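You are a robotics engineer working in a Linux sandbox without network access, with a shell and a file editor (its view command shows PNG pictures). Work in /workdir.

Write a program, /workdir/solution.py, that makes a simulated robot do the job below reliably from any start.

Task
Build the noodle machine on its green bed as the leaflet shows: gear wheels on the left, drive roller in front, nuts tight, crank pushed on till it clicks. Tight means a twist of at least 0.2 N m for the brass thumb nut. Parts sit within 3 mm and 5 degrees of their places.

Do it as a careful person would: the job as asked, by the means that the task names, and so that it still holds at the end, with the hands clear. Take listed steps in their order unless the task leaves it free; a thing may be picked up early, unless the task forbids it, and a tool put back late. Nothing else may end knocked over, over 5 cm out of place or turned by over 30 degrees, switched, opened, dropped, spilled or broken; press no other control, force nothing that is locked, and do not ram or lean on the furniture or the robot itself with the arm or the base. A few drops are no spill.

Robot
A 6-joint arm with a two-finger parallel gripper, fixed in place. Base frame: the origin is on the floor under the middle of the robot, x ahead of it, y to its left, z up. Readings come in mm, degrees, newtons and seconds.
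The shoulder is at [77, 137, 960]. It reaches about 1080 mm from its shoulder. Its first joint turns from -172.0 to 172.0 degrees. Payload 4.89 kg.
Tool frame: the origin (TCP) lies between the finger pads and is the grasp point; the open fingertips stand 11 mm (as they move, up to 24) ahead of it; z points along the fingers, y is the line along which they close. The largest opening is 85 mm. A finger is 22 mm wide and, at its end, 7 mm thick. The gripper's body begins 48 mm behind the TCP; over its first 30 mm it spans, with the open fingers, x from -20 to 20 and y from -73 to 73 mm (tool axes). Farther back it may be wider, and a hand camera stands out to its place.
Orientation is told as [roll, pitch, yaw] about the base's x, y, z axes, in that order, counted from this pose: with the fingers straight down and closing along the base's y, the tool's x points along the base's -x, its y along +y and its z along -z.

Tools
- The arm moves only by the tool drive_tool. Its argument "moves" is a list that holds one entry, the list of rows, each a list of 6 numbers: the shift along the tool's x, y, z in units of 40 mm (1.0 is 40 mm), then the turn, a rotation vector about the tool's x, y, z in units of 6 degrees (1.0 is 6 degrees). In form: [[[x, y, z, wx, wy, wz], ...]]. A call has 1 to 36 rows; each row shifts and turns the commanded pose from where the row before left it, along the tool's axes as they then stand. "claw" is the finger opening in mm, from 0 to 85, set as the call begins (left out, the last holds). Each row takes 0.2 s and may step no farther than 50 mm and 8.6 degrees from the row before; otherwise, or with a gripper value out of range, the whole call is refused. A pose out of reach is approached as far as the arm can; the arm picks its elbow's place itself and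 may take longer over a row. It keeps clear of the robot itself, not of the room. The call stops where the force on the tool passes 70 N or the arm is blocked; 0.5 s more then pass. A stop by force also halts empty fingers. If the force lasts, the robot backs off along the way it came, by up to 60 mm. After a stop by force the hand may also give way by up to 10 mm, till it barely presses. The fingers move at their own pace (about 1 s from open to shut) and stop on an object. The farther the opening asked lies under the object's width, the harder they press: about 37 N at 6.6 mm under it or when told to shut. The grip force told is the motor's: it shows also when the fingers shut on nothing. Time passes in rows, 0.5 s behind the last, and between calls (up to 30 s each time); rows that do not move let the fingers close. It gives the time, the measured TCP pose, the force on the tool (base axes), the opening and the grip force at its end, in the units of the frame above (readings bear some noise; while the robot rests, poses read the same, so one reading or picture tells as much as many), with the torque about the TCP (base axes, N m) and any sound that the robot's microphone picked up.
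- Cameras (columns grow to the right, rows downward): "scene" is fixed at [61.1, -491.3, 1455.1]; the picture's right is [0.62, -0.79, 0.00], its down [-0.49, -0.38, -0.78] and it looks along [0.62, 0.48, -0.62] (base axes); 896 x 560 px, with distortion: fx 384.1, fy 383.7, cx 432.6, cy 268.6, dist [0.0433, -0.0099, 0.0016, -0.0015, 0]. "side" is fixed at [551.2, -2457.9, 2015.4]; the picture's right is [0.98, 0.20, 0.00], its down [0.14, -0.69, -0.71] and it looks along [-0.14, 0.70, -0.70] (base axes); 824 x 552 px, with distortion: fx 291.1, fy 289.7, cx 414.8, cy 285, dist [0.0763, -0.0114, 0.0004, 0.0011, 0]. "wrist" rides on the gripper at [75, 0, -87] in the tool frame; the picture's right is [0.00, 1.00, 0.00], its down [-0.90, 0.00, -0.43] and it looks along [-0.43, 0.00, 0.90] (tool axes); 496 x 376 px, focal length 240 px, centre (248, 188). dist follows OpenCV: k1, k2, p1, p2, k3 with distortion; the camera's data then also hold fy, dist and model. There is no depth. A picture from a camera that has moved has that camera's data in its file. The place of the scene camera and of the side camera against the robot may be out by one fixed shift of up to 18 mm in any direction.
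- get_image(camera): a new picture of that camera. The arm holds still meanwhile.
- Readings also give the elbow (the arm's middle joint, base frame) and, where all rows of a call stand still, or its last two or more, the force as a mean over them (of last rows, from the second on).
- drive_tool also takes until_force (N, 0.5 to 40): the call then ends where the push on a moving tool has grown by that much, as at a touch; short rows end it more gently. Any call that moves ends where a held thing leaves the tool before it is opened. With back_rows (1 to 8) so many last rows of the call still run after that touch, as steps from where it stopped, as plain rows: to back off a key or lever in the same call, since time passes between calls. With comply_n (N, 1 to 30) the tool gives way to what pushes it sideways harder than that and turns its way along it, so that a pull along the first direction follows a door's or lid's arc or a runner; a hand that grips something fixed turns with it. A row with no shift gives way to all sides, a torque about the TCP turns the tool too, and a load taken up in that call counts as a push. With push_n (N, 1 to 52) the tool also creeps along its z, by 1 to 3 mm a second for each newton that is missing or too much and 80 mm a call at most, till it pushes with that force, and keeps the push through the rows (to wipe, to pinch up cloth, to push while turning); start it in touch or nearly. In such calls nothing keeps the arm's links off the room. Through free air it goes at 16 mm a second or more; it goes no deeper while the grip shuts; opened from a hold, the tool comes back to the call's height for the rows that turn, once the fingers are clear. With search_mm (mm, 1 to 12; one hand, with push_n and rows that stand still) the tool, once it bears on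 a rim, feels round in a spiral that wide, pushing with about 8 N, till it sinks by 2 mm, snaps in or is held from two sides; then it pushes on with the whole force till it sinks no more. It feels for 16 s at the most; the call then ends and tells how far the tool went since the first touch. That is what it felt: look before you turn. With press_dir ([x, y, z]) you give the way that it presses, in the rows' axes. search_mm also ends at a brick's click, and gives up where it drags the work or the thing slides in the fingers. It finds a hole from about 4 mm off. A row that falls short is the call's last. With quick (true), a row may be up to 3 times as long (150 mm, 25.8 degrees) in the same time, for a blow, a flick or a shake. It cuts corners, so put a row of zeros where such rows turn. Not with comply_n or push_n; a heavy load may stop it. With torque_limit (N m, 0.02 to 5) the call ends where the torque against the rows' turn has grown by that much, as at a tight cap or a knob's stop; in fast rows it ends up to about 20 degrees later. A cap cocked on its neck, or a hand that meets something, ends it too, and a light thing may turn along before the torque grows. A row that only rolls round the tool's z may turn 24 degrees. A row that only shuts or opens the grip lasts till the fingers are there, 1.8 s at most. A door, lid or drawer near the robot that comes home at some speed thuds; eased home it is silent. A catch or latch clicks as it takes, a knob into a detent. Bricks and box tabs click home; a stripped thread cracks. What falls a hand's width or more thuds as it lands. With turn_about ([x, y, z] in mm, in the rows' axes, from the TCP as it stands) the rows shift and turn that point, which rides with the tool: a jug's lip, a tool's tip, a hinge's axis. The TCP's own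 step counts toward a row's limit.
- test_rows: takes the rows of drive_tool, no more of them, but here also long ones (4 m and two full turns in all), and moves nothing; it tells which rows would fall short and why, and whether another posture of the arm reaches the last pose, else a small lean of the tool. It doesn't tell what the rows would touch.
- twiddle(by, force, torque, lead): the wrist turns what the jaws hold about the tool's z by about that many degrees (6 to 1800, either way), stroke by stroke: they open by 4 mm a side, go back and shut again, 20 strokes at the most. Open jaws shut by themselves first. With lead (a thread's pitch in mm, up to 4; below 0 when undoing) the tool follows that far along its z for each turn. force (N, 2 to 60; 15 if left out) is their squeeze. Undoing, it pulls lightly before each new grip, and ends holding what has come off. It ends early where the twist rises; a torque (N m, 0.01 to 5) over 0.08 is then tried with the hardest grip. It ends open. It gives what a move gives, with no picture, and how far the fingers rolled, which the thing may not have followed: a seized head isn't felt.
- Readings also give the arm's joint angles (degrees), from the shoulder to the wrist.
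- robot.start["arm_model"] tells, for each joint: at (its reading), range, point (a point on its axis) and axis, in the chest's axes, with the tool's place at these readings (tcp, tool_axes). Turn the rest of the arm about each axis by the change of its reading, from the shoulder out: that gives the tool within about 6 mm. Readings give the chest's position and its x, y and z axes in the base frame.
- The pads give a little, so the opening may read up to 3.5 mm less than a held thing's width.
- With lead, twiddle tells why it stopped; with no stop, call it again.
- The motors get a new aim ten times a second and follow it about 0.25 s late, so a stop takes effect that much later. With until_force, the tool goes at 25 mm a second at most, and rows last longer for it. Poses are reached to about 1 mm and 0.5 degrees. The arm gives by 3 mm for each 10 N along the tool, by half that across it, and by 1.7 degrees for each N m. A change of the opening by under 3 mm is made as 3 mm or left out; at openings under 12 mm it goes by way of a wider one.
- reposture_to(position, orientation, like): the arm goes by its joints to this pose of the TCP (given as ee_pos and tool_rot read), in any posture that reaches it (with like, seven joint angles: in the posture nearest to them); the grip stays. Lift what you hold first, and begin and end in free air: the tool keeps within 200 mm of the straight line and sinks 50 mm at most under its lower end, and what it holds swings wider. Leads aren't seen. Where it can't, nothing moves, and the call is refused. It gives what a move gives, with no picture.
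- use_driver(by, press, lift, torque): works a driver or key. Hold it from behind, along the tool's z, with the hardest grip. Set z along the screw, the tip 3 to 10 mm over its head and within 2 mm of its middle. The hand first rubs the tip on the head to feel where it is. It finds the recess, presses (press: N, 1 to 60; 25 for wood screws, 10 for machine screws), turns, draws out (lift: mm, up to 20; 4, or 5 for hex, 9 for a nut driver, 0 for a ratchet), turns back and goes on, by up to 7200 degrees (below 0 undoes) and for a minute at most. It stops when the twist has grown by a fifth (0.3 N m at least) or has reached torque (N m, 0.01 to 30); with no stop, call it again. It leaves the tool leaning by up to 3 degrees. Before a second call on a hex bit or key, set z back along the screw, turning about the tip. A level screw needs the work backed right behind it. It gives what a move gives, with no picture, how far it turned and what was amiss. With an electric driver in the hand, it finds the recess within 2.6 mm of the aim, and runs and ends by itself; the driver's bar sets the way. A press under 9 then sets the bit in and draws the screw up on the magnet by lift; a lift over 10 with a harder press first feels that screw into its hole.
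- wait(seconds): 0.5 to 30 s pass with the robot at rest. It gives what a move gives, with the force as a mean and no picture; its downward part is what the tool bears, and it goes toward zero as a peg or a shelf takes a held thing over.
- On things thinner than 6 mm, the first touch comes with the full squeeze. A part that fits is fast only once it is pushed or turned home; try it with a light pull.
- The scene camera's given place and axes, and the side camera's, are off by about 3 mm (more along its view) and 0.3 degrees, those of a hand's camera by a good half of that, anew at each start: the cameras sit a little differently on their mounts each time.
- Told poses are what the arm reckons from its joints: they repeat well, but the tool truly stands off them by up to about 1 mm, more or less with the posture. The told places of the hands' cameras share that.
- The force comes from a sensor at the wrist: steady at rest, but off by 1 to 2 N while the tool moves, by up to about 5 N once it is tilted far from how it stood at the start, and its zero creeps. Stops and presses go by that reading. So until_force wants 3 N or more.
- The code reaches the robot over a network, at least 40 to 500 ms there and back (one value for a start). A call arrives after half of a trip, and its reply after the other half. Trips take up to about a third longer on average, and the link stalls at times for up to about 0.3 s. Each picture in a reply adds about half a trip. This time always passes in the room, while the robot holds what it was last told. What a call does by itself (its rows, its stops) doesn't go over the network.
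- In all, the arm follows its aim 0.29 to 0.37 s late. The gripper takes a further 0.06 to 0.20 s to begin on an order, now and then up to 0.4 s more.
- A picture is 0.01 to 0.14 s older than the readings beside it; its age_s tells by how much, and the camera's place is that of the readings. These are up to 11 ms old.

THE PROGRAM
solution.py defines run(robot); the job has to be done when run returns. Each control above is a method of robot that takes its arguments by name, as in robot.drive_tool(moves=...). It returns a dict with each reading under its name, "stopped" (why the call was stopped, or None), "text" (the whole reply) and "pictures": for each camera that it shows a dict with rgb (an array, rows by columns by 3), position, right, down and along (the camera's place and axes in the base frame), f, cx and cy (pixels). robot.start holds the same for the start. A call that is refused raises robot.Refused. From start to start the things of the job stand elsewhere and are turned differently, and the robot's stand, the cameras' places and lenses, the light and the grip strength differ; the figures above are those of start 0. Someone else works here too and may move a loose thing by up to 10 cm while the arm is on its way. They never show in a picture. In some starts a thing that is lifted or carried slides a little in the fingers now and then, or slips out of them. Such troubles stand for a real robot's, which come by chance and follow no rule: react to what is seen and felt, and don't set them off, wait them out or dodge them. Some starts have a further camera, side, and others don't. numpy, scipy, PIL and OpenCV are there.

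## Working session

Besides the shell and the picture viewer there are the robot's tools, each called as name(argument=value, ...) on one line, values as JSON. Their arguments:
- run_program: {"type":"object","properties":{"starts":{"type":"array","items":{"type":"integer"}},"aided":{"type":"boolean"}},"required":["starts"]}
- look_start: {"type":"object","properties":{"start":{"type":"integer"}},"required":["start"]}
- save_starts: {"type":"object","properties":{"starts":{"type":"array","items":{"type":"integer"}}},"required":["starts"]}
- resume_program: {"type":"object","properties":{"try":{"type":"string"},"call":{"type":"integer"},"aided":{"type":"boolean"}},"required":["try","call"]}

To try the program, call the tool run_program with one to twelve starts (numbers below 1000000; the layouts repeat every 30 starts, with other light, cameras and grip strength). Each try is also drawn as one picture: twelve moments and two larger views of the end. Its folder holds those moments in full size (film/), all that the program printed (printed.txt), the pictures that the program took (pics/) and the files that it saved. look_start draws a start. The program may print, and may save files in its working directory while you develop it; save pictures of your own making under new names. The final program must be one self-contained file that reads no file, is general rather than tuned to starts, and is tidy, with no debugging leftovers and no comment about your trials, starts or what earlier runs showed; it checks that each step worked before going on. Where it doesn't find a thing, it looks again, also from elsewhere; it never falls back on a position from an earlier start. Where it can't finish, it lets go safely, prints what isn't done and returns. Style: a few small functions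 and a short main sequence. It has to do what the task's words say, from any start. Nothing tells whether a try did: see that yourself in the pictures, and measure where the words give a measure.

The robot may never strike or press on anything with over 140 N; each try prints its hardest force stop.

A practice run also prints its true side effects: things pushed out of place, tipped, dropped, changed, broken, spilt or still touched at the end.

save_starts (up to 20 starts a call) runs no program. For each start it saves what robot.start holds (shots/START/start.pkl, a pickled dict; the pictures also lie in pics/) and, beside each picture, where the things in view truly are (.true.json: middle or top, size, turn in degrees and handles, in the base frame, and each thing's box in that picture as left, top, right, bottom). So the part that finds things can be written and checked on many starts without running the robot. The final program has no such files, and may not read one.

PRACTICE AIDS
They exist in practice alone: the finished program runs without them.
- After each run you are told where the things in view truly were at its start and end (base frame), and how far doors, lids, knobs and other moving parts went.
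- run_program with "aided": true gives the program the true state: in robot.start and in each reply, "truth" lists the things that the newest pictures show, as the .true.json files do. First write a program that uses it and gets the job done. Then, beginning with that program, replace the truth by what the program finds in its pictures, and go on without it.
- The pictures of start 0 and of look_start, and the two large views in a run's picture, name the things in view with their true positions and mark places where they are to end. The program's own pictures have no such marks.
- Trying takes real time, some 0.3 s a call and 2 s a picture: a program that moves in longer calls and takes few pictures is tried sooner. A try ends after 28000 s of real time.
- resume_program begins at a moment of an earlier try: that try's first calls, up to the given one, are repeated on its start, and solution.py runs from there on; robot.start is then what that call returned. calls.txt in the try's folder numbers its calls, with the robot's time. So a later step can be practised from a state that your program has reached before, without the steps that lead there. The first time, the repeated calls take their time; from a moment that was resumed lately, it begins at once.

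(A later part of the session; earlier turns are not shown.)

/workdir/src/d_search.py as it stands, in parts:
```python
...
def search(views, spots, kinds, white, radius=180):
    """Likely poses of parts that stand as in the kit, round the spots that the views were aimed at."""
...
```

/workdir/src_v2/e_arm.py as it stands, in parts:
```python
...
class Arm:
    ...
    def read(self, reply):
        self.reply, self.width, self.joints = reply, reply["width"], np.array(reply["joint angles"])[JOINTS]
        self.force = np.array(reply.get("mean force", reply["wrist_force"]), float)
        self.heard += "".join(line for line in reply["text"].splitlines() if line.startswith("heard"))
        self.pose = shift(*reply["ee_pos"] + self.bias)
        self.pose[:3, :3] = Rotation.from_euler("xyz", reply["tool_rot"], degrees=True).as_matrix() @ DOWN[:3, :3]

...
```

run_program(starts=[7,8,9,10,11,12])

```text
start 7: the program ran to its end; ended at 584 s after 194 calls; force stops 0; side effects: none; picture: runs/027_start7/film.png
truly, at the start (base frame, mm): flour pan middle [737.0, -167.0, 751.0], turned -53.0 degrees; side cheek middle [424.0, -121.0, 768.0], turned 138.0 degrees; bearing block middle [467.0, 12.0, 760.0], turned -146.0 degrees; top bar middle [407.0, -181.0, 752.0], turned -41.0 degrees; side cheek middle [657.0, -250.0, 768.0], turned -56.0 degrees; bearing block middle [550.0, -238.0, 760.0], turned -37.0 degrees; top bar middle [537.0, -295.0, 752.0], turned -49.0 degrees; noodle comb middle [740.0, 242.0, 773.0], turned -147.0 degrees; noodle comb middle [758.0, 215.0, 773.0], turned -147.0 degrees; grooved roller middle [783.0, 185.0, 780.0], turned -57.0 degrees; grooved roller middle [807.0, 147.0, 780.0], turned -57.0 degrees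; long drive roller middle [828.0, 100.0, 780.0], turned -57.0 degrees; short smooth roller middle [864.0, 61.0, 780.0], turned -57.0 degrees; dough hopper middle [944.0, 6.0, 760.0], turned -133.0 degrees; brass thumb nut middle [355.0, -201.0, 748.0], turned -127.0 degrees; brass thumb nut middle [377.0, -252.0, 748.0], turned -151.0 degrees
truly, at the end (base frame, mm): flour pan middle [625.0, -32.0, 765.0], turned 45.0 degrees; side cheek middle [673.0, 16.0, 782.0], turned 135.0 degrees; bearing block middle [467.0, 12.0, 760.0], turned -146.0 degrees; top bar middle [406.0, -183.0, 752.0], turned -43.0 degrees; side cheek middle [579.0, -78.0, 782.0], turned 135.0 degrees; bearing block middle [550.0, -238.0, 760.0], turned -37.0 degrees; top bar middle [537.0, -295.0, 752.0], turned -49.0 degrees; noodle comb middle [740.0, 242.0, 773.0], turned -147.0 degrees; noodle comb middle [758.0, 215.0, 773.0], turned -147.0 degrees; grooved roller middle [638.0, -38.0, 803.0], turned -45.0 degrees; grooved roller middle [795.0, 115.0, 786.0], turned 145.0 degrees; long drive roller middle [828.0, 100.0, 780.0], turned -57.0 degrees; short smooth roller middle [863.0, 61.0, 780.0], turned -57.0 degrees; dough hopper middle [944.0, 6.0, 760.0], turned -133.0 degrees; brass thumb nut middle [355.0, -201.0, 748.0], turned -127.0 degrees; brass thumb nut middle [377.0, -252.0, 748.0], turned -151.0 degrees
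(),dict(globals(),robot=robot,fresh=fresh))
    ~~~~^^^^^^^^^^^^^^^^^^^^^^^^^^^^^^^^^^^^^^^^^^^^^^^^^^^^^^^^^^^^^^^^^^^^^^^^
  File "<string>", line 17, in <module>
  File "solution.py", line 1608, in complete
    raise Trouble(reason)
<run_path>.Trouble: there is no free grip on the grooved roller

real 832

start 8: the program ran to its end; ended at 2069 s after 634 calls; force stops 0; side effects: none; picture: runs/027_start8/film.png
truly, at the start (base frame, mm): flour pan middle [627.0, 220.0, 751.0], turned -175.0 degrees; side cheek middle [349.0, 79.0, 768.0], turned -1.0 degrees; bearing block middle [405.0, 31.0, 760.0], turned -3.0 degrees; top bar middle [412.0, -32.0, 752.0], turned -172.0 degrees; side cheek middle [549.0, 61.0, 768.0], turned -4.0 degrees; bearing block middle [558.0, -27.0, 760.0], turned 2.0 degrees; top bar middle [677.0, 18.0, 752.0], turned -97.0 degrees; noodle comb middle [412.0, 479.0, 773.0], turned -105.0 degrees; noodle comb middle [443.0, 471.0, 773.0], turned -105.0 degrees; grooved roller middle [482.0, 465.0, 780.0], turned -15.0 degrees; grooved roller middle [526.0, 453.0, 780.0], turned -15.0 degrees; long drive roller middle [572.0, 432.0, 780.0], turned -15.0 degrees; short smooth roller middle [625.0, 427.0, 780.0], turned -15.0 degrees; dough hopper middle [770.0, 477.0, 760.0], turned 71.0 degrees; brass thumb nut middle [393.0, -91.0, 748.0], turned -96.0 degrees; brass thumb nut middle [441.0, -83.0, 748.0], turned -74.0 degrees
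truly, at the end (base frame, mm): flour pan middle [464.0, 219.0, 765.0], turned -90.0 degrees; side cheek middle [465.0, 285.0, 781.0], turned 0.0 degrees; bearing block middle [466.0, 154.0, 829.0], turned 0.0 degrees; top bar middle [465.0, 154.0, 861.0], turned 0.0 degrees; side cheek middle [466.0, 154.0, 781.0], turned 0.0 degrees; bearing block middle [465.0, 286.0, 829.0], turned 0.0 degrees; top bar middle [465.0, 286.0, 861.0], turned 0.0 degrees; noodle comb middle [497.0, 220.0, 793.0], turned -90.0 degrees; noodle comb middle [435.0, 221.0, 793.0], turned -90.0 degrees; grooved roller middle [452.0, 225.0, 803.0], turned 0.0 degrees; grooved roller middle [479.0, 224.0, 803.0], turned 0.0 degrees; long drive roller middle [447.0, 217.0, 843.0], turned 0.0 degrees; short smooth roller middle [484.0, 225.0, 843.0], turned -180.0 degrees; dough hopper middle [770.0, 477.0, 760.0], turned 71.0 degrees; brass thumb nut middle [419.0, 154.0, 871.0], turned -120.0 degrees; brass thumb nut middle [511.0, 286.0, 871.0], turned -87.0 degrees
read(),dict(globals(),robot=robot,fresh=fresh))
    ~~~~^^^^^^^^^^^^^^^^^^^^^^^^^^^^^^^^^^^^^^^^^^^^^^^^^^^^^^^^^^^^^^^^^^^^^^^^
  File "<string>", line 17, in <module>
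  File "solution.py", line 1608, in complete
    raise Trouble(reason)
<run_path>.Trouble: the brass thumb nut is not where it was

real 2685

start 9: the program ran to its end; ended at 647 s after 260 calls; force stops 0; side effects: none; picture: runs/027_start9/film.png
truly, at the start (base frame, mm): flour pan middle [828.0, -203.0, 751.0], turned -47.0 degrees; side cheek middle [548.0, -81.0, 768.0], turned -134.0 degrees; bearing block middle [548.0, -217.0, 760.0], turned -38.0 degrees; top bar middle [474.0, -208.0, 752.0], turned -48.0 degrees; side cheek middle [694.0, -262.0, 768.0], turned 146.0 degrees; bearing block middle [658.0, -337.0, 760.0], turned -37.0 degrees; top bar middle [611.0, -367.0, 752.0], turned -53.0 degrees; noodle comb middle [770.0, 110.0, 773.0], turned -128.0 degrees; noodle comb middle [796.0, 90.0, 773.0], turned -128.0 degrees; grooved roller middle [829.0, 70.0, 780.0], turned -38.0 degrees; grooved roller middle [865.0, 42.0, 780.0], turned -38.0 degrees; long drive roller middle [899.0, 4.0, 780.0], turned -38.0 degrees; short smooth roller middle [946.0, -22.0, 780.0], turned -38.0 degrees; dough hopper middle [1064.0, -101.0, 760.0], turned -130.0 degrees; brass thumb nut middle [423.0, -278.0, 748.0], turned 29.0 degrees; brass thumb nut middle [483.0, -286.0, 748.0], turned -125.0 degrees
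truly, at the end (base frame, mm): flour pan middle [693.0, -105.0, 765.0], turned 45.0 degrees; side cheek middle [742.0, -56.0, 782.0], turned 135.0 degrees; bearing block middle [548.0, -217.0, 760.0], turned -38.0 degrees; top bar middle [474.0, -208.0, 752.0], turned -48.0 degrees; side cheek middle [780.0, -301.0, 750.0], turned -116.0 degrees; bearing block middle [672.0, -297.0, 760.0], turned 180.0 degrees; top bar middle [611.0, -367.0, 752.0], turned -53.0 degrees; noodle comb middle [770.0, 110.0, 773.0], turned -128.0 degrees; noodle comb middle [796.0, 90.0, 773.0], turned -128.0 degrees; grooved roller middle [829.0, 70.0, 780.0], turned -38.0 degrees; grooved roller middle [865.0, 42.0, 780.0], turned -38.0 degrees; long drive roller middle [899.0, 4.0, 780.0], turned -38.0 degrees; short smooth roller middle [946.0, -22.0, 780.0], turned -38.0 degrees; dough hopper middle [1064.0, -101.0, 760.0], turned -130.0 degrees; brass thumb nut middle [423.0, -278.0, 748.0], turned 29.0 degrees; brass thumb nut middle [483.0, -286.0, 748.0], turned -125.0 degrees
).read(),dict(globals(),robot=robot,fresh=fresh))
    ~~~~^^^^^^^^^^^^^^^^^^^^^^^^^^^^^^^^^^^^^^^^^^^^^^^^^^^^^^^^^^^^^^^^^^^^^^^^
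  File "<string>", line 17, in <module>
  File "solution.py", line 1608, in complete
    raise Trouble(reason)
<run_path>.Trouble: a part has slipped out of the fingers

real 835

start 10: the program ran to its end; ended at 2064 s after 562 calls; force stops 0; side effects: none; picture: runs/027_start10/film.png
truly, at the start (base frame, mm): flour pan middle [690.0, -264.0, 751.0], turned -44.0 degrees; side cheek middle [325.0, -191.0, 768.0], turned -128.0 degrees; bearing block middle [392.0, -286.0, 760.0], turned -53.0 degrees; top bar middle [358.0, -341.0, 752.0], turned -51.0 degrees; side cheek middle [434.0, -251.0, 768.0], turned -53.0 degrees; bearing block middle [521.0, -375.0, 760.0], turned 17.0 degrees; top bar middle [462.0, -442.0, 752.0], turned -46.0 degrees; noodle comb middle [629.0, 32.0, 773.0], turned -116.0 degrees; noodle comb middle [658.0, 18.0, 773.0], turned -116.0 degrees; grooved roller middle [696.0, 5.0, 780.0], turned -26.0 degrees; grooved roller middle [736.0, -14.0, 780.0], turned -26.0 degrees; long drive roller middle [777.0, -44.0, 780.0], turned -26.0 degrees; short smooth roller middle [829.0, -59.0, 780.0], turned -26.0 degrees; dough hopper middle [896.0, -191.0, 760.0], turned -133.0 degrees; brass thumb nut middle [247.0, -285.0, 748.0], turned -136.0 degrees; brass thumb nut middle [283.0, -357.0, 748.0], turned -55.0 degrees
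truly, at the end (base frame, mm): flour pan middle [555.0, -173.0, 765.0], turned 45.0 degrees; side cheek middle [601.0, -126.0, 781.0], turned -45.0 degrees; bearing block middle [602.0, -126.0, 829.0], turned -45.0 degrees; top bar middle [508.0, -220.0, 861.0], turned -45.0 degrees; side cheek middle [508.0, -219.0, 781.0], turned -45.0 degrees; bearing block middle [509.0, -220.0, 829.0], turned 135.0 degrees; top bar middle [602.0, -126.0, 861.0], turned -45.0 degrees; noodle comb middle [577.0, -195.0, 793.0], turned -135.0 degrees; noodle comb middle [533.0, -151.0, 793.0], turned -135.0 degrees; grooved roller middle [567.0, -179.0, 803.0], turned -45.0 degrees; grooved roller middle [549.0, -160.0, 803.0], turned -45.0 degrees; long drive roller middle [539.0, -163.0, 843.0], turned -45.0 degrees; short smooth roller middle [572.0, -184.0, 843.0], turned 135.0 degrees; dough hopper middle [896.0, -191.0, 760.0], turned -133.0 degrees; brass thumb nut middle [634.0, -159.0, 871.0], turned 154.0 degrees; brass thumb nut middle [684.0, -384.0, 755.0], turned -132.0 degrees
').read(),dict(globals(),robot=robot,fresh=fresh))
    ~~~~^^^^^^^^^^^^^^^^^^^^^^^^^^^^^^^^^^^^^^^^^^^^^^^^^^^^^^^^^^^^^^^^^^^^^^^^
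  File "<string>", line 17, in <module>
  File "solution.py", line 1608, in complete
    raise Trouble(reason)
<run_path>.Trouble: a brass thumb nut is not to be found

real 2646

start 11: the program ran to its end; ended at 728 s after 301 calls; force stops 0; side effects: none; picture: runs/027_start11/film.png
truly, at the start (base frame, mm): flour pan middle [616.0, 288.0, 751.0], turned -167.0 degrees; side cheek middle [315.0, 308.0, 768.0], turned -75.0 degrees; bearing block middle [315.0, -30.0, 760.0], turned -111.0 degrees; top bar middle [441.0, 2.0, 752.0], turned -3.0 degrees; side cheek middle [627.0, 134.0, 768.0], turned -3.0 degrees; bearing block middle [313.0, 165.0, 760.0], turned 72.0 degrees; top bar middle [476.0, 68.0, 752.0], turned 1.0 degrees; noodle comb middle [368.0, 541.0, 773.0], turned -90.0 degrees; noodle comb middle [400.0, 540.0, 773.0], turned -90.0 degrees; grooved roller middle [439.0, 545.0, 780.0], turned 0.0 degrees; grooved roller middle [484.0, 545.0, 780.0], turned 0.0 degrees; long drive roller middle [534.0, 536.0, 780.0], turned 0.0 degrees; short smooth roller middle [587.0, 545.0, 780.0], turned 0.0 degrees; dough hopper middle [815.0, 508.0, 760.0], turned -167.0 degrees; brass thumb nut middle [393.0, -46.0, 748.0], turned -76.0 degrees; brass thumb nut middle [452.0, -57.0, 748.0], turned -103.0 degrees
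truly, at the end (base frame, mm): flour pan middle [465.0, 271.0, 765.0], turned -90.0 degrees; side cheek middle [464.0, 203.0, 782.0], turned 0.0 degrees; bearing block middle [315.0, -30.0, 760.0], turned -111.0 degrees; top bar middle [441.0, 2.0, 752.0], turned -3.0 degrees; side cheek middle [465.0, 336.0, 782.0], turned 0.0 degrees; bearing block middle [313.0, 165.0, 760.0], turned 72.0 degrees; top bar middle [476.0, 68.0, 752.0], turned 1.0 degrees; noodle comb middle [363.0, 438.0, 743.0], turned -39.0 degrees; noodle comb middle [496.0, 275.0, 804.0], turned -90.0 degrees; grooved roller middle [478.0, 274.0, 803.0], turned 0.0 degrees; grooved roller middle [451.0, 275.0, 803.0], turned 0.0 degrees; long drive roller middle [535.0, 537.0, 780.0], turned 0.0 degrees; short smooth roller middle [588.0, 545.0, 780.0], turned 0.0 degrees; dough hopper middle [815.0, 508.0, 760.0], turned -167.0 degrees; brass thumb nut middle [393.0, -46.0, 748.0], turned -76.0 degrees; brass thumb nut middle [452.0, -57.0, 748.0], turned -103.0 degrees
),dict(globals(),robot=robot,fresh=fresh))
    ~~~~^^^^^^^^^^^^^^^^^^^^^^^^^^^^^^^^^^^^^^^^^^^^^^^^^^^^^^^^^^^^^^^^^^^^^^^^
  File "<string>", line 17, in <module>
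  File "solution.py", line 1608, in complete
    raise Trouble(reason)
<run_path>.Trouble: the fingers did not close on the noodle comb

real 856

start 12: the program ran to its end; ended at 2370 s after 827 calls; force stops 0; side effects: none; picture: runs/027_start12/film.png
truly, at the start (base frame, mm): flour pan middle [762.0, -268.0, 751.0], turned 126.0 degrees; side cheek middle [444.0, -349.0, 768.0], turned -71.0 degrees; bearing block middle [411.0, -169.0, 760.0], turned 38.0 degrees; top bar middle [478.0, -238.0, 752.0], turned 145.0 degrees; side cheek middle [593.0, -379.0, 768.0], turned 153.0 degrees; bearing block middle [678.0, -354.0, 760.0], turned -53.0 degrees; top bar middle [564.0, -434.0, 752.0], turned -48.0 degrees; noodle comb middle [732.0, 80.0, 773.0], turned -144.0 degrees; noodle comb middle [751.0, 54.0, 773.0], turned -144.0 degrees; grooved roller middle [778.0, 25.0, 780.0], turned -54.0 degrees; grooved roller middle [804.0, -11.0, 780.0], turned -54.0 degrees; long drive roller middle [827.0, -57.0, 780.0], turned -54.0 degrees; short smooth roller middle [865.0, -95.0, 780.0], turned -54.0 degrees; dough hopper middle [1037.0, -161.0, 760.0], turned 121.0 degrees; brass thumb nut middle [312.0, -321.0, 748.0], turned -164.0 degrees; brass thumb nut middle [364.0, -251.0, 748.0], turned -127.0 degrees
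truly, at the end (base frame, mm): flour pan middle [626.0, -172.0, 765.0], turned -135.0 degrees; side cheek middle [579.0, -221.0, 781.0], turned 135.0 degrees; bearing block middle [579.0, -221.0, 829.0], turned -45.0 degrees; top bar middle [579.0, -220.0, 861.0], turned 135.0 degrees; side cheek middle [672.0, -127.0, 781.0], turned 135.0 degrees; bearing block middle [672.0, -126.0, 829.0], turned -45.0 degrees; top bar middle [672.0, -126.0, 861.0], turned -44.0 degrees; noodle comb middle [603.0, -152.0, 793.0], turned 45.0 degrees; noodle comb middle [647.0, -196.0, 793.0], turned -135.0 degrees; grooved roller middle [638.0, -180.0, 803.0], turned -45.0 degrees; grooved roller middle [619.0, -161.0, 803.0], turned -45.0 degrees; long drive roller middle [609.0, -164.0, 843.0], turned -44.0 degrees; short smooth roller middle [642.0, -183.0, 843.0], turned -44.0 degrees; dough hopper middle [1037.0, -161.0, 760.0], turned 121.0 degrees; brass thumb nut middle [547.0, -187.0, 871.0], turned 134.0 degrees; brass thumb nut middle [463.0, -169.0, 752.0], turned -98.0 degrees
read(),dict(globals(),robot=robot,fresh=fresh))
    ~~~~^^^^^^^^^^^^^^^^^^^^^^^^^^^^^^^^^^^^^^^^^^^^^^^^^^^^^^^^^^^^^^^^^^^^^^^^
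  File "<string>", line 17, in <module>
  File "solution.py", line 1608, in complete
    raise Trouble(reason)
<run_path>.Trouble: the brass thumb nut is not where it was

real 3067
```

```bash
cd /workdir; cat > rs.py <<'EOF'
import sys,glob,re
for d in sorted(glob.glob(f'/workdir/runs/{sys.argv[1]}_*')):
    print('##',d[-12:]); log=open(d+'/log.txt',errors='ignore').read()
    for sec in log.split('=====')[1:]:
        if 'DROPPED' in sec or 'TROUBLE' in sec:
            m=re.search(r'\[(\d+)\] DROPPED.*?\[(.*?)\] \S+ ?(.*)',sec)
            T=[re.sub(r'^(the|a) [a-z ]*?(is|does|has|did)',r'\2',t.split(' [')[0][len(sec.split('\n')[0]):])[:22] for t in re.findall(r'TROUBLE(.*)',sec)]
            T=[t.strip() for t in T[bool(m):]]; U=[f'{t}x{T.count(t)}' for t in dict.fromkeys(T)]
            print('  OK  ' if 'SAVED' in sec else '  FAIL',sec.split('\n')[0],m and (m.group(1),m.group(3)),'turns',sec.count('put down'),U)
EOF
python3 rs.py 027
```

```text
## /027_start10
  OK    left bearing block ('149', 'on bed') turns 0 []
  OK    back short smooth roller ('218', 'on bed') turns 0 ['the short smooth rollx1']
  OK    left top bar None turns 0 ['a part has slipped oux1']
  FAIL  front left thumb nut ('450', 'on bed') turns 0 ['a part has slipped oux1', 'the brass thumb nut ix4', 'a brass thumb nut isx2', 'the fingers did not cx2']
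## /027_start11
  OK    left side cheek ('49', '') turns 0 []
  OK    back noodle comb ('179', '') turns 0 []
  FAIL  front noodle comb None turns 0 ['the fingers did not cx9', 'there is no free gripx1']
## /027_start12
  OK    left side cheek ('50', 'on bed') turns 0 []
  OK    back noodle comb ('190', '') turns 0 []
  OK    front noodle comb None turns 2 ['the noodle comb has sx1']
  OK    right bearing block ('295', '') turns 0 []
  OK    back left thumb nut None turns 0 ['the fingers did not cx1']
  OK    front right thumb nut ('619', '') turns 0 []
  FAIL  front left thumb nut ('701', '') turns 0 ['a brass thumb nut isx4', 'the fingers did not cx1', 'the brass thumb nut ix4']
## s/027_start7
  OK    right side cheek ('65', 'on bed') turns 2 []
  FAIL  front grooved roller ('158', '') turns 0 ['there is no free gripx9']
## s/027_start8
  OK    back grooved roller ('84', 'on bed') turns 0 []
  OK    front grooved roller None turns 2 ['the grooved roller dox1', 'the grooved roller hax1']
  OK    front noodle comb ('194', '') turns 1 []
  OK    right bearing block ('257', '') turns 2 []
  OK    back short smooth roller ('324', '') turns 0 []
  OK    back right thumb nut ('464', '') turns 0 []
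  FAIL  front left thumb nut None turns 0 ['the brass thumb nut ix7', 'a brass thumb nut isx2', 'the fingers did not cx1']
## s/027_start9
  OK    left side cheek ('51', 'on bed') turns 1 []
  FAIL  right side cheek None turns 9 ['a part has slipped oux1']
```

```bash
cd /workdir && wc -l src/*.py && cat build.sh && cat src/a_head.py src/b1_shape.py src/b2_parts.py
```

```text
   67 src/a_head.py
  118 src/b1_shape.py
  233 src/b2_parts.py
   99 src/c_view.py
  186 src/d_search.py
  167 src/e_arm.py
  271 src/f_bench.py
  125 src/g_jobs.py
  345 src/h_work.py
   46 src/z_main.py
 1657 total
#!/bin/bash
cd /workdir; cat src/*.py > solution.py; python3 -c "import solution"
"""Builds the noodle machine on its green bed, in the order of the leaflet.

Parts are found by fitting their edge models to pictures of the hand camera.
Lengths are in mm, angles in degrees, and poses are 4 x 4 matrices. The machine
frame stands on the middle of the bed's top: x to the right, y to the back, z up.
"""
import contextlib
import copy
import functools
import itertools

import cv2
import numpy as np
from numpy.linalg import inv, norm
from scipy.spatial import ConvexHull
from scipy.spatial.transform import Rotation

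EX, EY, EZ = np.eye(3)


class Trouble(Exception):
    """A step did not work out."""


# ---------------------------------------------------------------- poses

def shift(x=0.0, y=0.0, z=0.0):
    pose = np.eye(4)
    pose[:3, 3] = x, y, z
    return pose


def turn(x=0.0, y=0.0, z=0.0):
    pose = np.eye(4)
    pose[:3, :3] = cv2.Rodrigues(np.radians([x, y, z]))[0]
    return pose


def nudge(step):
    """The pose made of a shift (step[:3]) and a rotation vector (step[3:])."""
    return shift(*step[:3]) @ turn(*step[3:])


def between(a, b):
    """The step from pose a to pose b, in a's axes."""
    rel = inv(a) @ b
    return np.r_[rel[:3, 3], Rotation.from_matrix(rel[:3, :3]).as_rotvec(degrees=True)]


def apply(pose, points):
    return np.asarray(points, float) @ pose[:3, :3].T + pose[:3, 3]


def heading(vector):
    return np.degrees(np.arctan2(vector[1], vector[0]))


def unit(vectors):
    return vectors / np.maximum(norm(vectors, axis=-1, keepdims=True), 1e-9)


def either_way(pose):
    return [pose, pose @ turn(z=180)]


DOWN = turn(y=180)


# ---------------------------------------------------------------- shapes

def circle(centre, axis, radius, count):
    u = unit(np.cross(axis, EY if abs(axis[1]) < 0.9 else EX))
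    angles = np.arange(count)[:, None] * 2 * np.pi / count
    return centre + radius * (np.cos(angles) * u + np.sin(angles) * np.cross(axis, u))


class Shape:
    """The edges that a thing shows and the convex solids that it is made of.

    A gleaming shape is a vessel that shows by the bright rods of its rim, where their walls are seen from inside.
    """

    def __init__(self, gleaming=False):
        self.gleaming = gleaming
        self.points, self.tangents = np.zeros((0, 3)), np.zeros((0, 3))
        self.rods, self.hulls, self.cloud = [], [], np.zeros((0, 3))
        self.middle, self.radius = np.zeros(3), 0.0

    def line(self, a, b):
        a, b = np.array(a, float), np.array(b, float)
        count = max(1, int(norm(b - a) / 2.5 + 0.43))
        along = (np.arange(count)[:, None] + 1) / (count + 1)
        self.points = np.r_[self.points, a + along * (b - a)]
        self.tangents = np.r_[self.tangents, np.tile(unit(b - a), (count, 1))]

    def loop(self, corners):
        for a, b in zip(corners, np.roll(corners, -1, axis=0)):
            self.line(a, b)

    def ring(self, centre, axis, radius):
        points = circle(np.array(centre, float), axis, radius, max(20, 4 * int(radius * 0.77)))
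        self.points = np.r_[self.points, points]
        self.tangents = np.r_[self.tangents, unit(np.cross(axis, points - centre))]

    def solid(self, corners):
        hull = ConvexHull(corners)
        self.hulls.append(np.unique(hull.equations.round(4), axis=0))
        pairs = {tuple(sorted(pair)) for face in hull.simplices for pair in itertools.combinations(face, 2)}
        cloud = np.vstack([np.linspace(a, b, int(norm(b - a) / 5) + 2) for a, b in hull.points[list(pairs)]])
        self.cloud = np.r_[self.cloud, cloud[np.unique((cloud / 3).round(), axis=0, return_index=True)[1]]]
        self.middle = (self.cloud.min(axis=0) + self.cloud.max(axis=0)) / 2
        self.radius = norm(self.cloud - self.middle, axis=1).max()

    def prism(self, lower, upper, edges=True):
        self.solid(np.r_[lower, upper])
        if edges:
            self.loop(lower)
            self.loop(upper)
            for a, b in zip(lower, upper):
                self.line(a, b)

    def box(self, xs, ys, zs, edges=True):
        self.prism(rectangle(xs, ys, zs[0]), rectangle(xs, ys, zs[1]), edges)

    def rod(self, a, b, radius, rims=(0, 1), sides=True):
        ends = np.array([a, b], float)
        axis = unit(ends[1] - ends[0])
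        self.solid(np.vstack([circle(end, axis, radius, 12) for end in ends]))
        for index in rims:
            self.ring(ends[index], axis, radius)
        if sides:
            self.rods.append((*ends, radius))

    def edges(self, eye, every=False):
        """Edge points and their directions, with the outlines of rods as seen from eye; every: dull ones too."""
        points, tangents = [self.points], [self.tangents]
        for a, b, radius in self.rods:
            axis = unit(b - a)
            across = eye - a - (eye - a) @ axis * axis
            near = radius / max(norm(across), radius)
            count = max(1, int(norm(b - a) / 2.5 + 0.43))
            middle = a + (np.arange(count)[:, None] + 1) / (count + 1) * (b - a)
            dull = self.gleaming and unit(across) @ unit((a + b) * (1, 1, 0)) > -0.14
            for side in (-1, 1) if every or not dull else ():
                out = near * unit(across) + side * np.sqrt(1 - near ** 2) * np.cross(axis, unit(across))
                points.append(middle + radius * out)
                tangents.append(np.tile(-side * axis, (count, 1)))
        return np.vstack(points), np.vstack(tangents)

    def hides(self, points, eye, skin=0.4):
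        """Which points lie behind the shape; a negative skin makes the shape thicker."""
        hidden = np.zeros(len(points), bool)
        if not np.any(norm(np.cross(unit(points - eye), self.middle - eye), axis=1) < self.radius):
            return hidden
        for planes in self.hulls:
            start = points @ planes[:, :3].T + planes[:, 3] + skin
            rate = (eye - points) @ planes[:, :3].T + 1e-9
            cross = -start / rate
            enter = np.where(rate < 0, cross, 0).max(axis=1).clip(min=0)
            hidden |= enter < np.where(rate > 0, cross, 1).min(axis=1).clip(max=1)
        return hidden

    def distance(self, points, limit=60.0):
        """About how near the nearest of the points comes to the shape (below 0: inside)."""
        near = np.all((points > self.cloud.min(axis=0) - limit) & (points < self.cloud.max(axis=0) + limit), axis=1)
        return min((points[near] @ planes[:, :3].T + planes[:, 3]).max(axis=1).min(initial=limit)
                   for planes in self.hulls)


def gap(thing, other, limit=25.0):
    """About how far two placed shapes are apart, up to limit."""
    (a, a_pose), (b, b_pose) = thing, other
    rel = inv(a_pose) @ b_pose
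    if norm(apply(rel, b.middle) - a.middle) > a.radius + b.radius + limit:
        return limit
    return min(a.distance(apply(rel, b.cloud), limit), b.distance(apply(inv(rel), a.cloud), limit))


def rectangle(xs, ys, z):
    return np.array([(xs[0], ys[0], z), (xs[1], ys[0], z), (xs[1], ys[1], z), (xs[0], ys[1], z)], float)


def span(half, middle=0.0):
    return middle - half, middle + half


# ---------------------------------------------------------------- the kit

TABLE = 740.0
POST_X, POST_Y, POST_TOP = 66.0, 46.0, 123.0
CORNERS = list(itertools.product((-1, 1), repeat=2))
SHEET = shift(z=5.8) @ turn(x=60)


def bed_shape():
    shape = Shape()
    shape.box(span(99.9), span(81.9), (-12, -2))
    for i, j in CORNERS:
        x, y = i * POST_X, j * POST_Y
        shape.rod((x, y, 0), (x, y, POST_TOP - 1.5), 3.75, rims=())
        shape.ring((x, y, POST_TOP - 0.2), EZ, 3.0)
        shape.ring((i * 89, j * 70, 3.4), EZ, 5.25)
    for y in span(73.9):
        shape.box(span(39), span(2.5, y), (-2, 7), edges=False)
    return shape


def leaflet_shape():
    """The leaning sheet with its frame and its dark last panel, and the stand behind it."""
    shape = Shape()
    shape.loop(apply(SHEET, rectangle((67.4, 150.8), (11, 79.2), 0)))
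    for x in span(202):
        shape.line(*apply(SHEET, [(x, 0, 0), (x, 150, 0)]))
    shape.solid(apply(SHEET, np.r_[rectangle(span(211), (-6, 302), 0), rectangle(span(211), (-6, 302), -6)]))
    shape.solid(np.r_[rectangle(span(211), (10, 170), 0), rectangle(span(130), (130, 170), 200)])
    return shape


def rack_shape():
    shape, slots = Shape(), [y for _, y, _ in RACK_SLOTS]
    shape.box(span(73.3), span(127.8), (0, 6), edges=False)
    for side in (-1, 1):
        shape.box(span(7.3, side * 66), span(127.8), (6, 43.6), edges=False)
        for x, (a, b) in itertools.product(span(7.3, side * 66), zip(slots, slots[1:])):
            shape.line((x, a + 8, 43.6), (x, b - 8, 43.6))
        for y in span(127.8):
            shape.line((side * 59, y, 43.6), (side * 73, y, 43.6))
    return shape


def slotted_shape(height, slots):
    """A cheek or bearing block; slots lists the middle and half width of each slot."""
    shape, floor = Shape(), height - 11
    shape.box(span(59.8), span(9.85), (0, floor), edges=False)
    shape.loop(rectangle(span(59.8), span(9.85), 0))
    xs = [-59.8] + [x for middle, half in slots for x in span(half, middle)] + [59.8]
    for a, b in zip(xs[::2], xs[1::2]):
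        shape.box((a, b), span(9.85), (floor - 1, height), edges=False)
    for y in span(9.85):
        profile = [(x, y, z) for x, zs in zip(xs, itertools.cycle([(floor, height), (height, floor)])) for z in zs]
        profile[0], profile[-1] = (-59.8, y, 0), (59.8, y, 0)
        for a, b in zip(profile, profile[1:]):
            shape.line(a, b)
    for side in (-1, 1):
        shape.line((side * 59.8, -9.85, height), (side * 59.8, 9.85, height))
        for z in (0, height):
            shape.ring((side * POST_Y, 0, z), EZ, 4.55)
    return shape


def bar_shape():
    shape = Shape()
    shape.box(span(59.8), span(9.85), (0, 13.7))
    shape.rod((0, 0, 14), (0, 0, 23), 4, rims=())
    shape.ring((0, 0, 25), EZ, 2.5)
    for x, z in itertools.product(span(POST_Y), (0, 13.7)):
        shape.ring((x, 0, z), EZ, 4.55)
    return shape


def nut_shape():
    shape = Shape()
    shape.rod((0, 0, 5.4), (0, 0, 16), 12.75)
    shape.rod((0, 0, 0), (0, 0, 5.4), 8, rims=(0,))
    for z in (0, 16):
        shape.ring((0, 0, z), EZ, 3.9)
    return shape


def pan_shape():
    shape = Shape(gleaming=True)
    shape.box(span(52), span(67.6), (0, 2), edges=False)
    for side in (-1, 1):
        x, y = side * 52.7, side * 68.2
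        shape.box(span(0.6, x), span(68), (0, 20), edges=False)
        shape.box(span(52), span(0.6, y), (0, 20), edges=False)
        shape.rod((x, -60, 20.7), (x, 60, 20.7), 1.1, rims=())
        shape.rod((-45, y, 20.7), (45, y, 20.7), 1.1, rims=())
    return shape


def roller_shape(radius, shaft_end):
    shape = Shape()
    shape.rod((-54.5, 0, 0), (54.5, 0, 0), radius)
    shape.rod((54.5, 0, 0), (shaft_end, 0, 0), 5, rims=(1,))
    shape.rod((-78.5, 0, 0), (-54.5, 0, 0), 5, rims=())
    shape.rod((-88.5, 0, 0), (-78.5, 0, 0), radius + 1.5)
    return shape


def comb_shape():
    shape = Shape()
    shape.box(span(75.8), span(2.95), (0, 10.5))
    shape.box(span(53.5), span(2), (-18.5, 1), edges=False)
    return shape


def hopper_shape():
    shape = Shape()
    foot, rim = rectangle(span(53.8), span(11.8), 0), rectangle(span(53.8), span(27.5), 39.8)
    shape.prism(foot, rim)
    shape.loop(rectangle(span(50.8), span(24.5), 39.8))
    for side in (-1, 1):
        shape.box(span(11.5, side * 65.3), span(11.9), (0, 4))
        shape.ring((side * POST_X, 0, 4), EZ, 4.45)
    return shape


def crank_shape():
    """The bore opens at the origin and runs along x; the arm points along y."""
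    shape = Shape()
    shape.rod((0, 0, 0), (25.8, 0, 0), 10.8)
    shape.ring((0, 0, 0), EX, 5.1)
    shape.box((18.2, 25.8), (9, 69.5), span(5.5))
    shape.rod((32, 64.3, 0), (66, 64.3, 0), 10.5, rims=())
    shape.rod((66, 64.3, 0), (72.2, 64.3, 0), 7, rims=(1,), sides=False)
    return shape


def fingertip(width):
    """How far the fingertips stand ahead of the TCP."""
    return 24 - 13 * (min(max(width, 0), 85) / 85) ** 2.6


@functools.lru_cache(maxsize=None)
def jaws_shape(width):
    shape, half, tip = Shape(), max(width, 0) / 2, fingertip(width)
    knuckle = -62 - 25 * (width / 85) ** 2
    sections = [(11, [(half, tip), (half + 7, tip), (half + 7, tip - 38), (half, tip - 38)]),
                (8, [(half + 7, tip - 8), (half + 13, tip - 20), (half + 13, tip - 38), (half + 7, tip - 38)]),
                (19, [(half + 1, tip - 38), (half + 14, tip - 38), (half + 32, tip - 48),
                      (64 + width / 9, knuckle + 4), (64 + width / 9, knuckle - 10), (30, -95), (6, -77)])]
    for side, (depth, corners) in itertools.product((-1, 1), sections):
        shape.solid([(x, side * y, z) for x in span(depth) for y, z in corners])
    shape.box(span(18), span(30), (-90, -48), edges=False)
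    return shape


def pads_shape():
    """The clear edges of the wide open fingers, by which the camera's mount is checked."""
    shape = Shape()
    for y in span(42.55):
        shape.line((10, y, 11), (-10, y, 11))
        shape.line((-10, y, 11), (-10, y, -19))
        shape.line((9.6, y, 11), (9.6, y * 1.17, 11))
    return shape


def wrist_shape():
    shape = Shape()
    shape.rod((0, 0, -190), (0, 0, -85), 42)
    shape.box((-57, -37), span(22), (-128, -78))
    shape.box((62, 100), span(15), (-118, -80))
    shape.box((37, 70), span(6), (-130, -100))
    return shape


class Kind:
    """A sort of part: its shape, its colour, and the ways that it can lie.

    The spots are points that show its colour. The colour is a range of log(red / green),
    log(blue / green) and log brightness, against the table's. The first of the rests is the way
    that it lies in the kit, and each of them is farther from that than the one before. After a
    turn about z by period it looks the same (0: any turn). A part that may turn freely in the
    machine has an axis. The clarity says how well its edges show.
    """

    def __init__(self, name, count, shape, spots, colour, rests, period=180, axis=None, clarity=1.0):
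        self.name, self.count, self.shape, self.period, self.axis = name, count, shape, period, axis
        self.spots, self.colour, self.rests = np.array(spots, float), np.array(colour).T, rests
        self.ways = [rest @ turn(z=spin) for rest in rests for spin in range(0, 360, 180 if period else 30)]
        self.clarity = clarity


def row_of(half, z, y=0.0, x=0.0):
    return [(x + along, y, z) for along in np.linspace(-half, half, 8)]


def block_rests(height):
    return [shift(), shift(z=60) @ turn(y=90), shift(z=10) @ turn(x=90), shift(z=height) @ turn(x=180)]


def roller_kind(name, count, radius, shaft_end, colour):
    return Kind(name, count, roller_shape(radius, shaft_end), row_of(45, 0), colour,
                [shift(z=40), shift(z=radius + 1)], 360, 0, 0.8)


STEEL = [(-0.06, 0.14), (-0.14, 0.1), (-1.6, 0.8)]
BED = Kind("green bed", 1, bed_shape(), row_of(80, 0, -60) + row_of(80, 0, 60),
           [(-0.9, -0.08), (-0.5, -0.03), (-1.8, 0.1)], [shift(z=14)])
LEAFLET = Kind("leaflet", 1, leaflet_shape(), apply(SHEET, row_of(60, 0, 5, 110)),
               [(-0.1, 0.3), (-0.3, 0.1), (-1.4, 0.6)], [shift()], 360)
PAN = Kind("flour pan", 1, pan_shape(), row_of(35, 2, -30) + row_of(35, 2, 30), STEEL, [shift()])
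CHEEK = Kind("side cheek", 2, slotted_shape(55, [(-31, 3.6), (-13.5, 5.5), (13.5, 5.5), (31, 3.6)]),
             row_of(52, 42), [(0.25, 1.8), (-0.3, 0.15), (-2.0, 0.3)], block_rests(55))
GROOVED = roller_kind("grooved roller", 2, 12.5, 78.5, [(0.08, 0.6), (-1.5, -0.3), (-1.8, 0.5)])
COMB = Kind("noodle comb", 2, comb_shape(), row_of(65, 9), [(-1.0, -0.06), (0.14, 1.0), (-1.8, 0.3)],
            [shift(z=37.3), shift(z=43.6), shift(z=3) @ turn(x=90)])
BLOCK = Kind("bearing block", 2, slotted_shape(40, [(-18.5, 5.5), (18.5, 5.5)]),
             row_of(36, 30), [(0.0, 0.2), (-0.4, -0.04), (-1.0, 0.7)], block_rests(40))
SMOOTH = roller_kind("short smooth roller", 1, 17.5, 78.5, STEEL)
DRIVE = roller_kind("long drive roller", 1, 17.5, 95.5, STEEL)
BAR = Kind("top bar", 2, bar_shape(), row_of(36, 12), [(-0.1, 0.12), (-0.1, 0.14), (-3.0, -0.1)],
           block_rests(14)[:3])
NUT = Kind("brass thumb nut", 4, nut_shape(), circle(np.array([0, 0, 16]), EZ, 8.5, 8),
           [(0.0, 0.5), (-1.5, 0.0), (-1.8, 0.8)],
           [shift(), shift(z=12.5) @ turn(x=90), shift(z=16) @ turn(x=180)], 0, 2)
HOPPER = Kind("dough hopper", 1, hopper_shape(), row_of(40, 30), STEEL,
              [shift(), shift(z=11.1) @ turn(x=68.5), shift(z=40) @ turn(x=180)])
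CRANK = Kind("crank", 1, crank_shape(), row_of(14, 0, 64.3, 49), [(0.15, 1.0), (-0.8, -0.05), (-2.0, 0.3)],
             [shift(z=11), shift(z=11) @ turn(x=180)], 360, 0)
RACK_SLOTS = [(COMB, -112, 37.3), (COMB, -80, 37.3), (GROOVED, -40.9, 40), (GROOVED, 4.1, 40),
              (DRIVE, 54.2, 40), (SMOOTH, 107.2, 40)]
RACK = Kind("rack", 1, rack_shape(), row_of(0, 43, 30, 66) + row_of(0, 43, -60, -66),
            [(0.05, 0.6), (-0.9, -0.1), (-1.5, 0.6)], [shift()], 360)
WRIST = wrist_shape()
KIT = [PAN, CHEEK, GROOVED, COMB, BLOCK, SMOOTH, DRIVE, BAR, NUT, HOPPER, CRANK]
```

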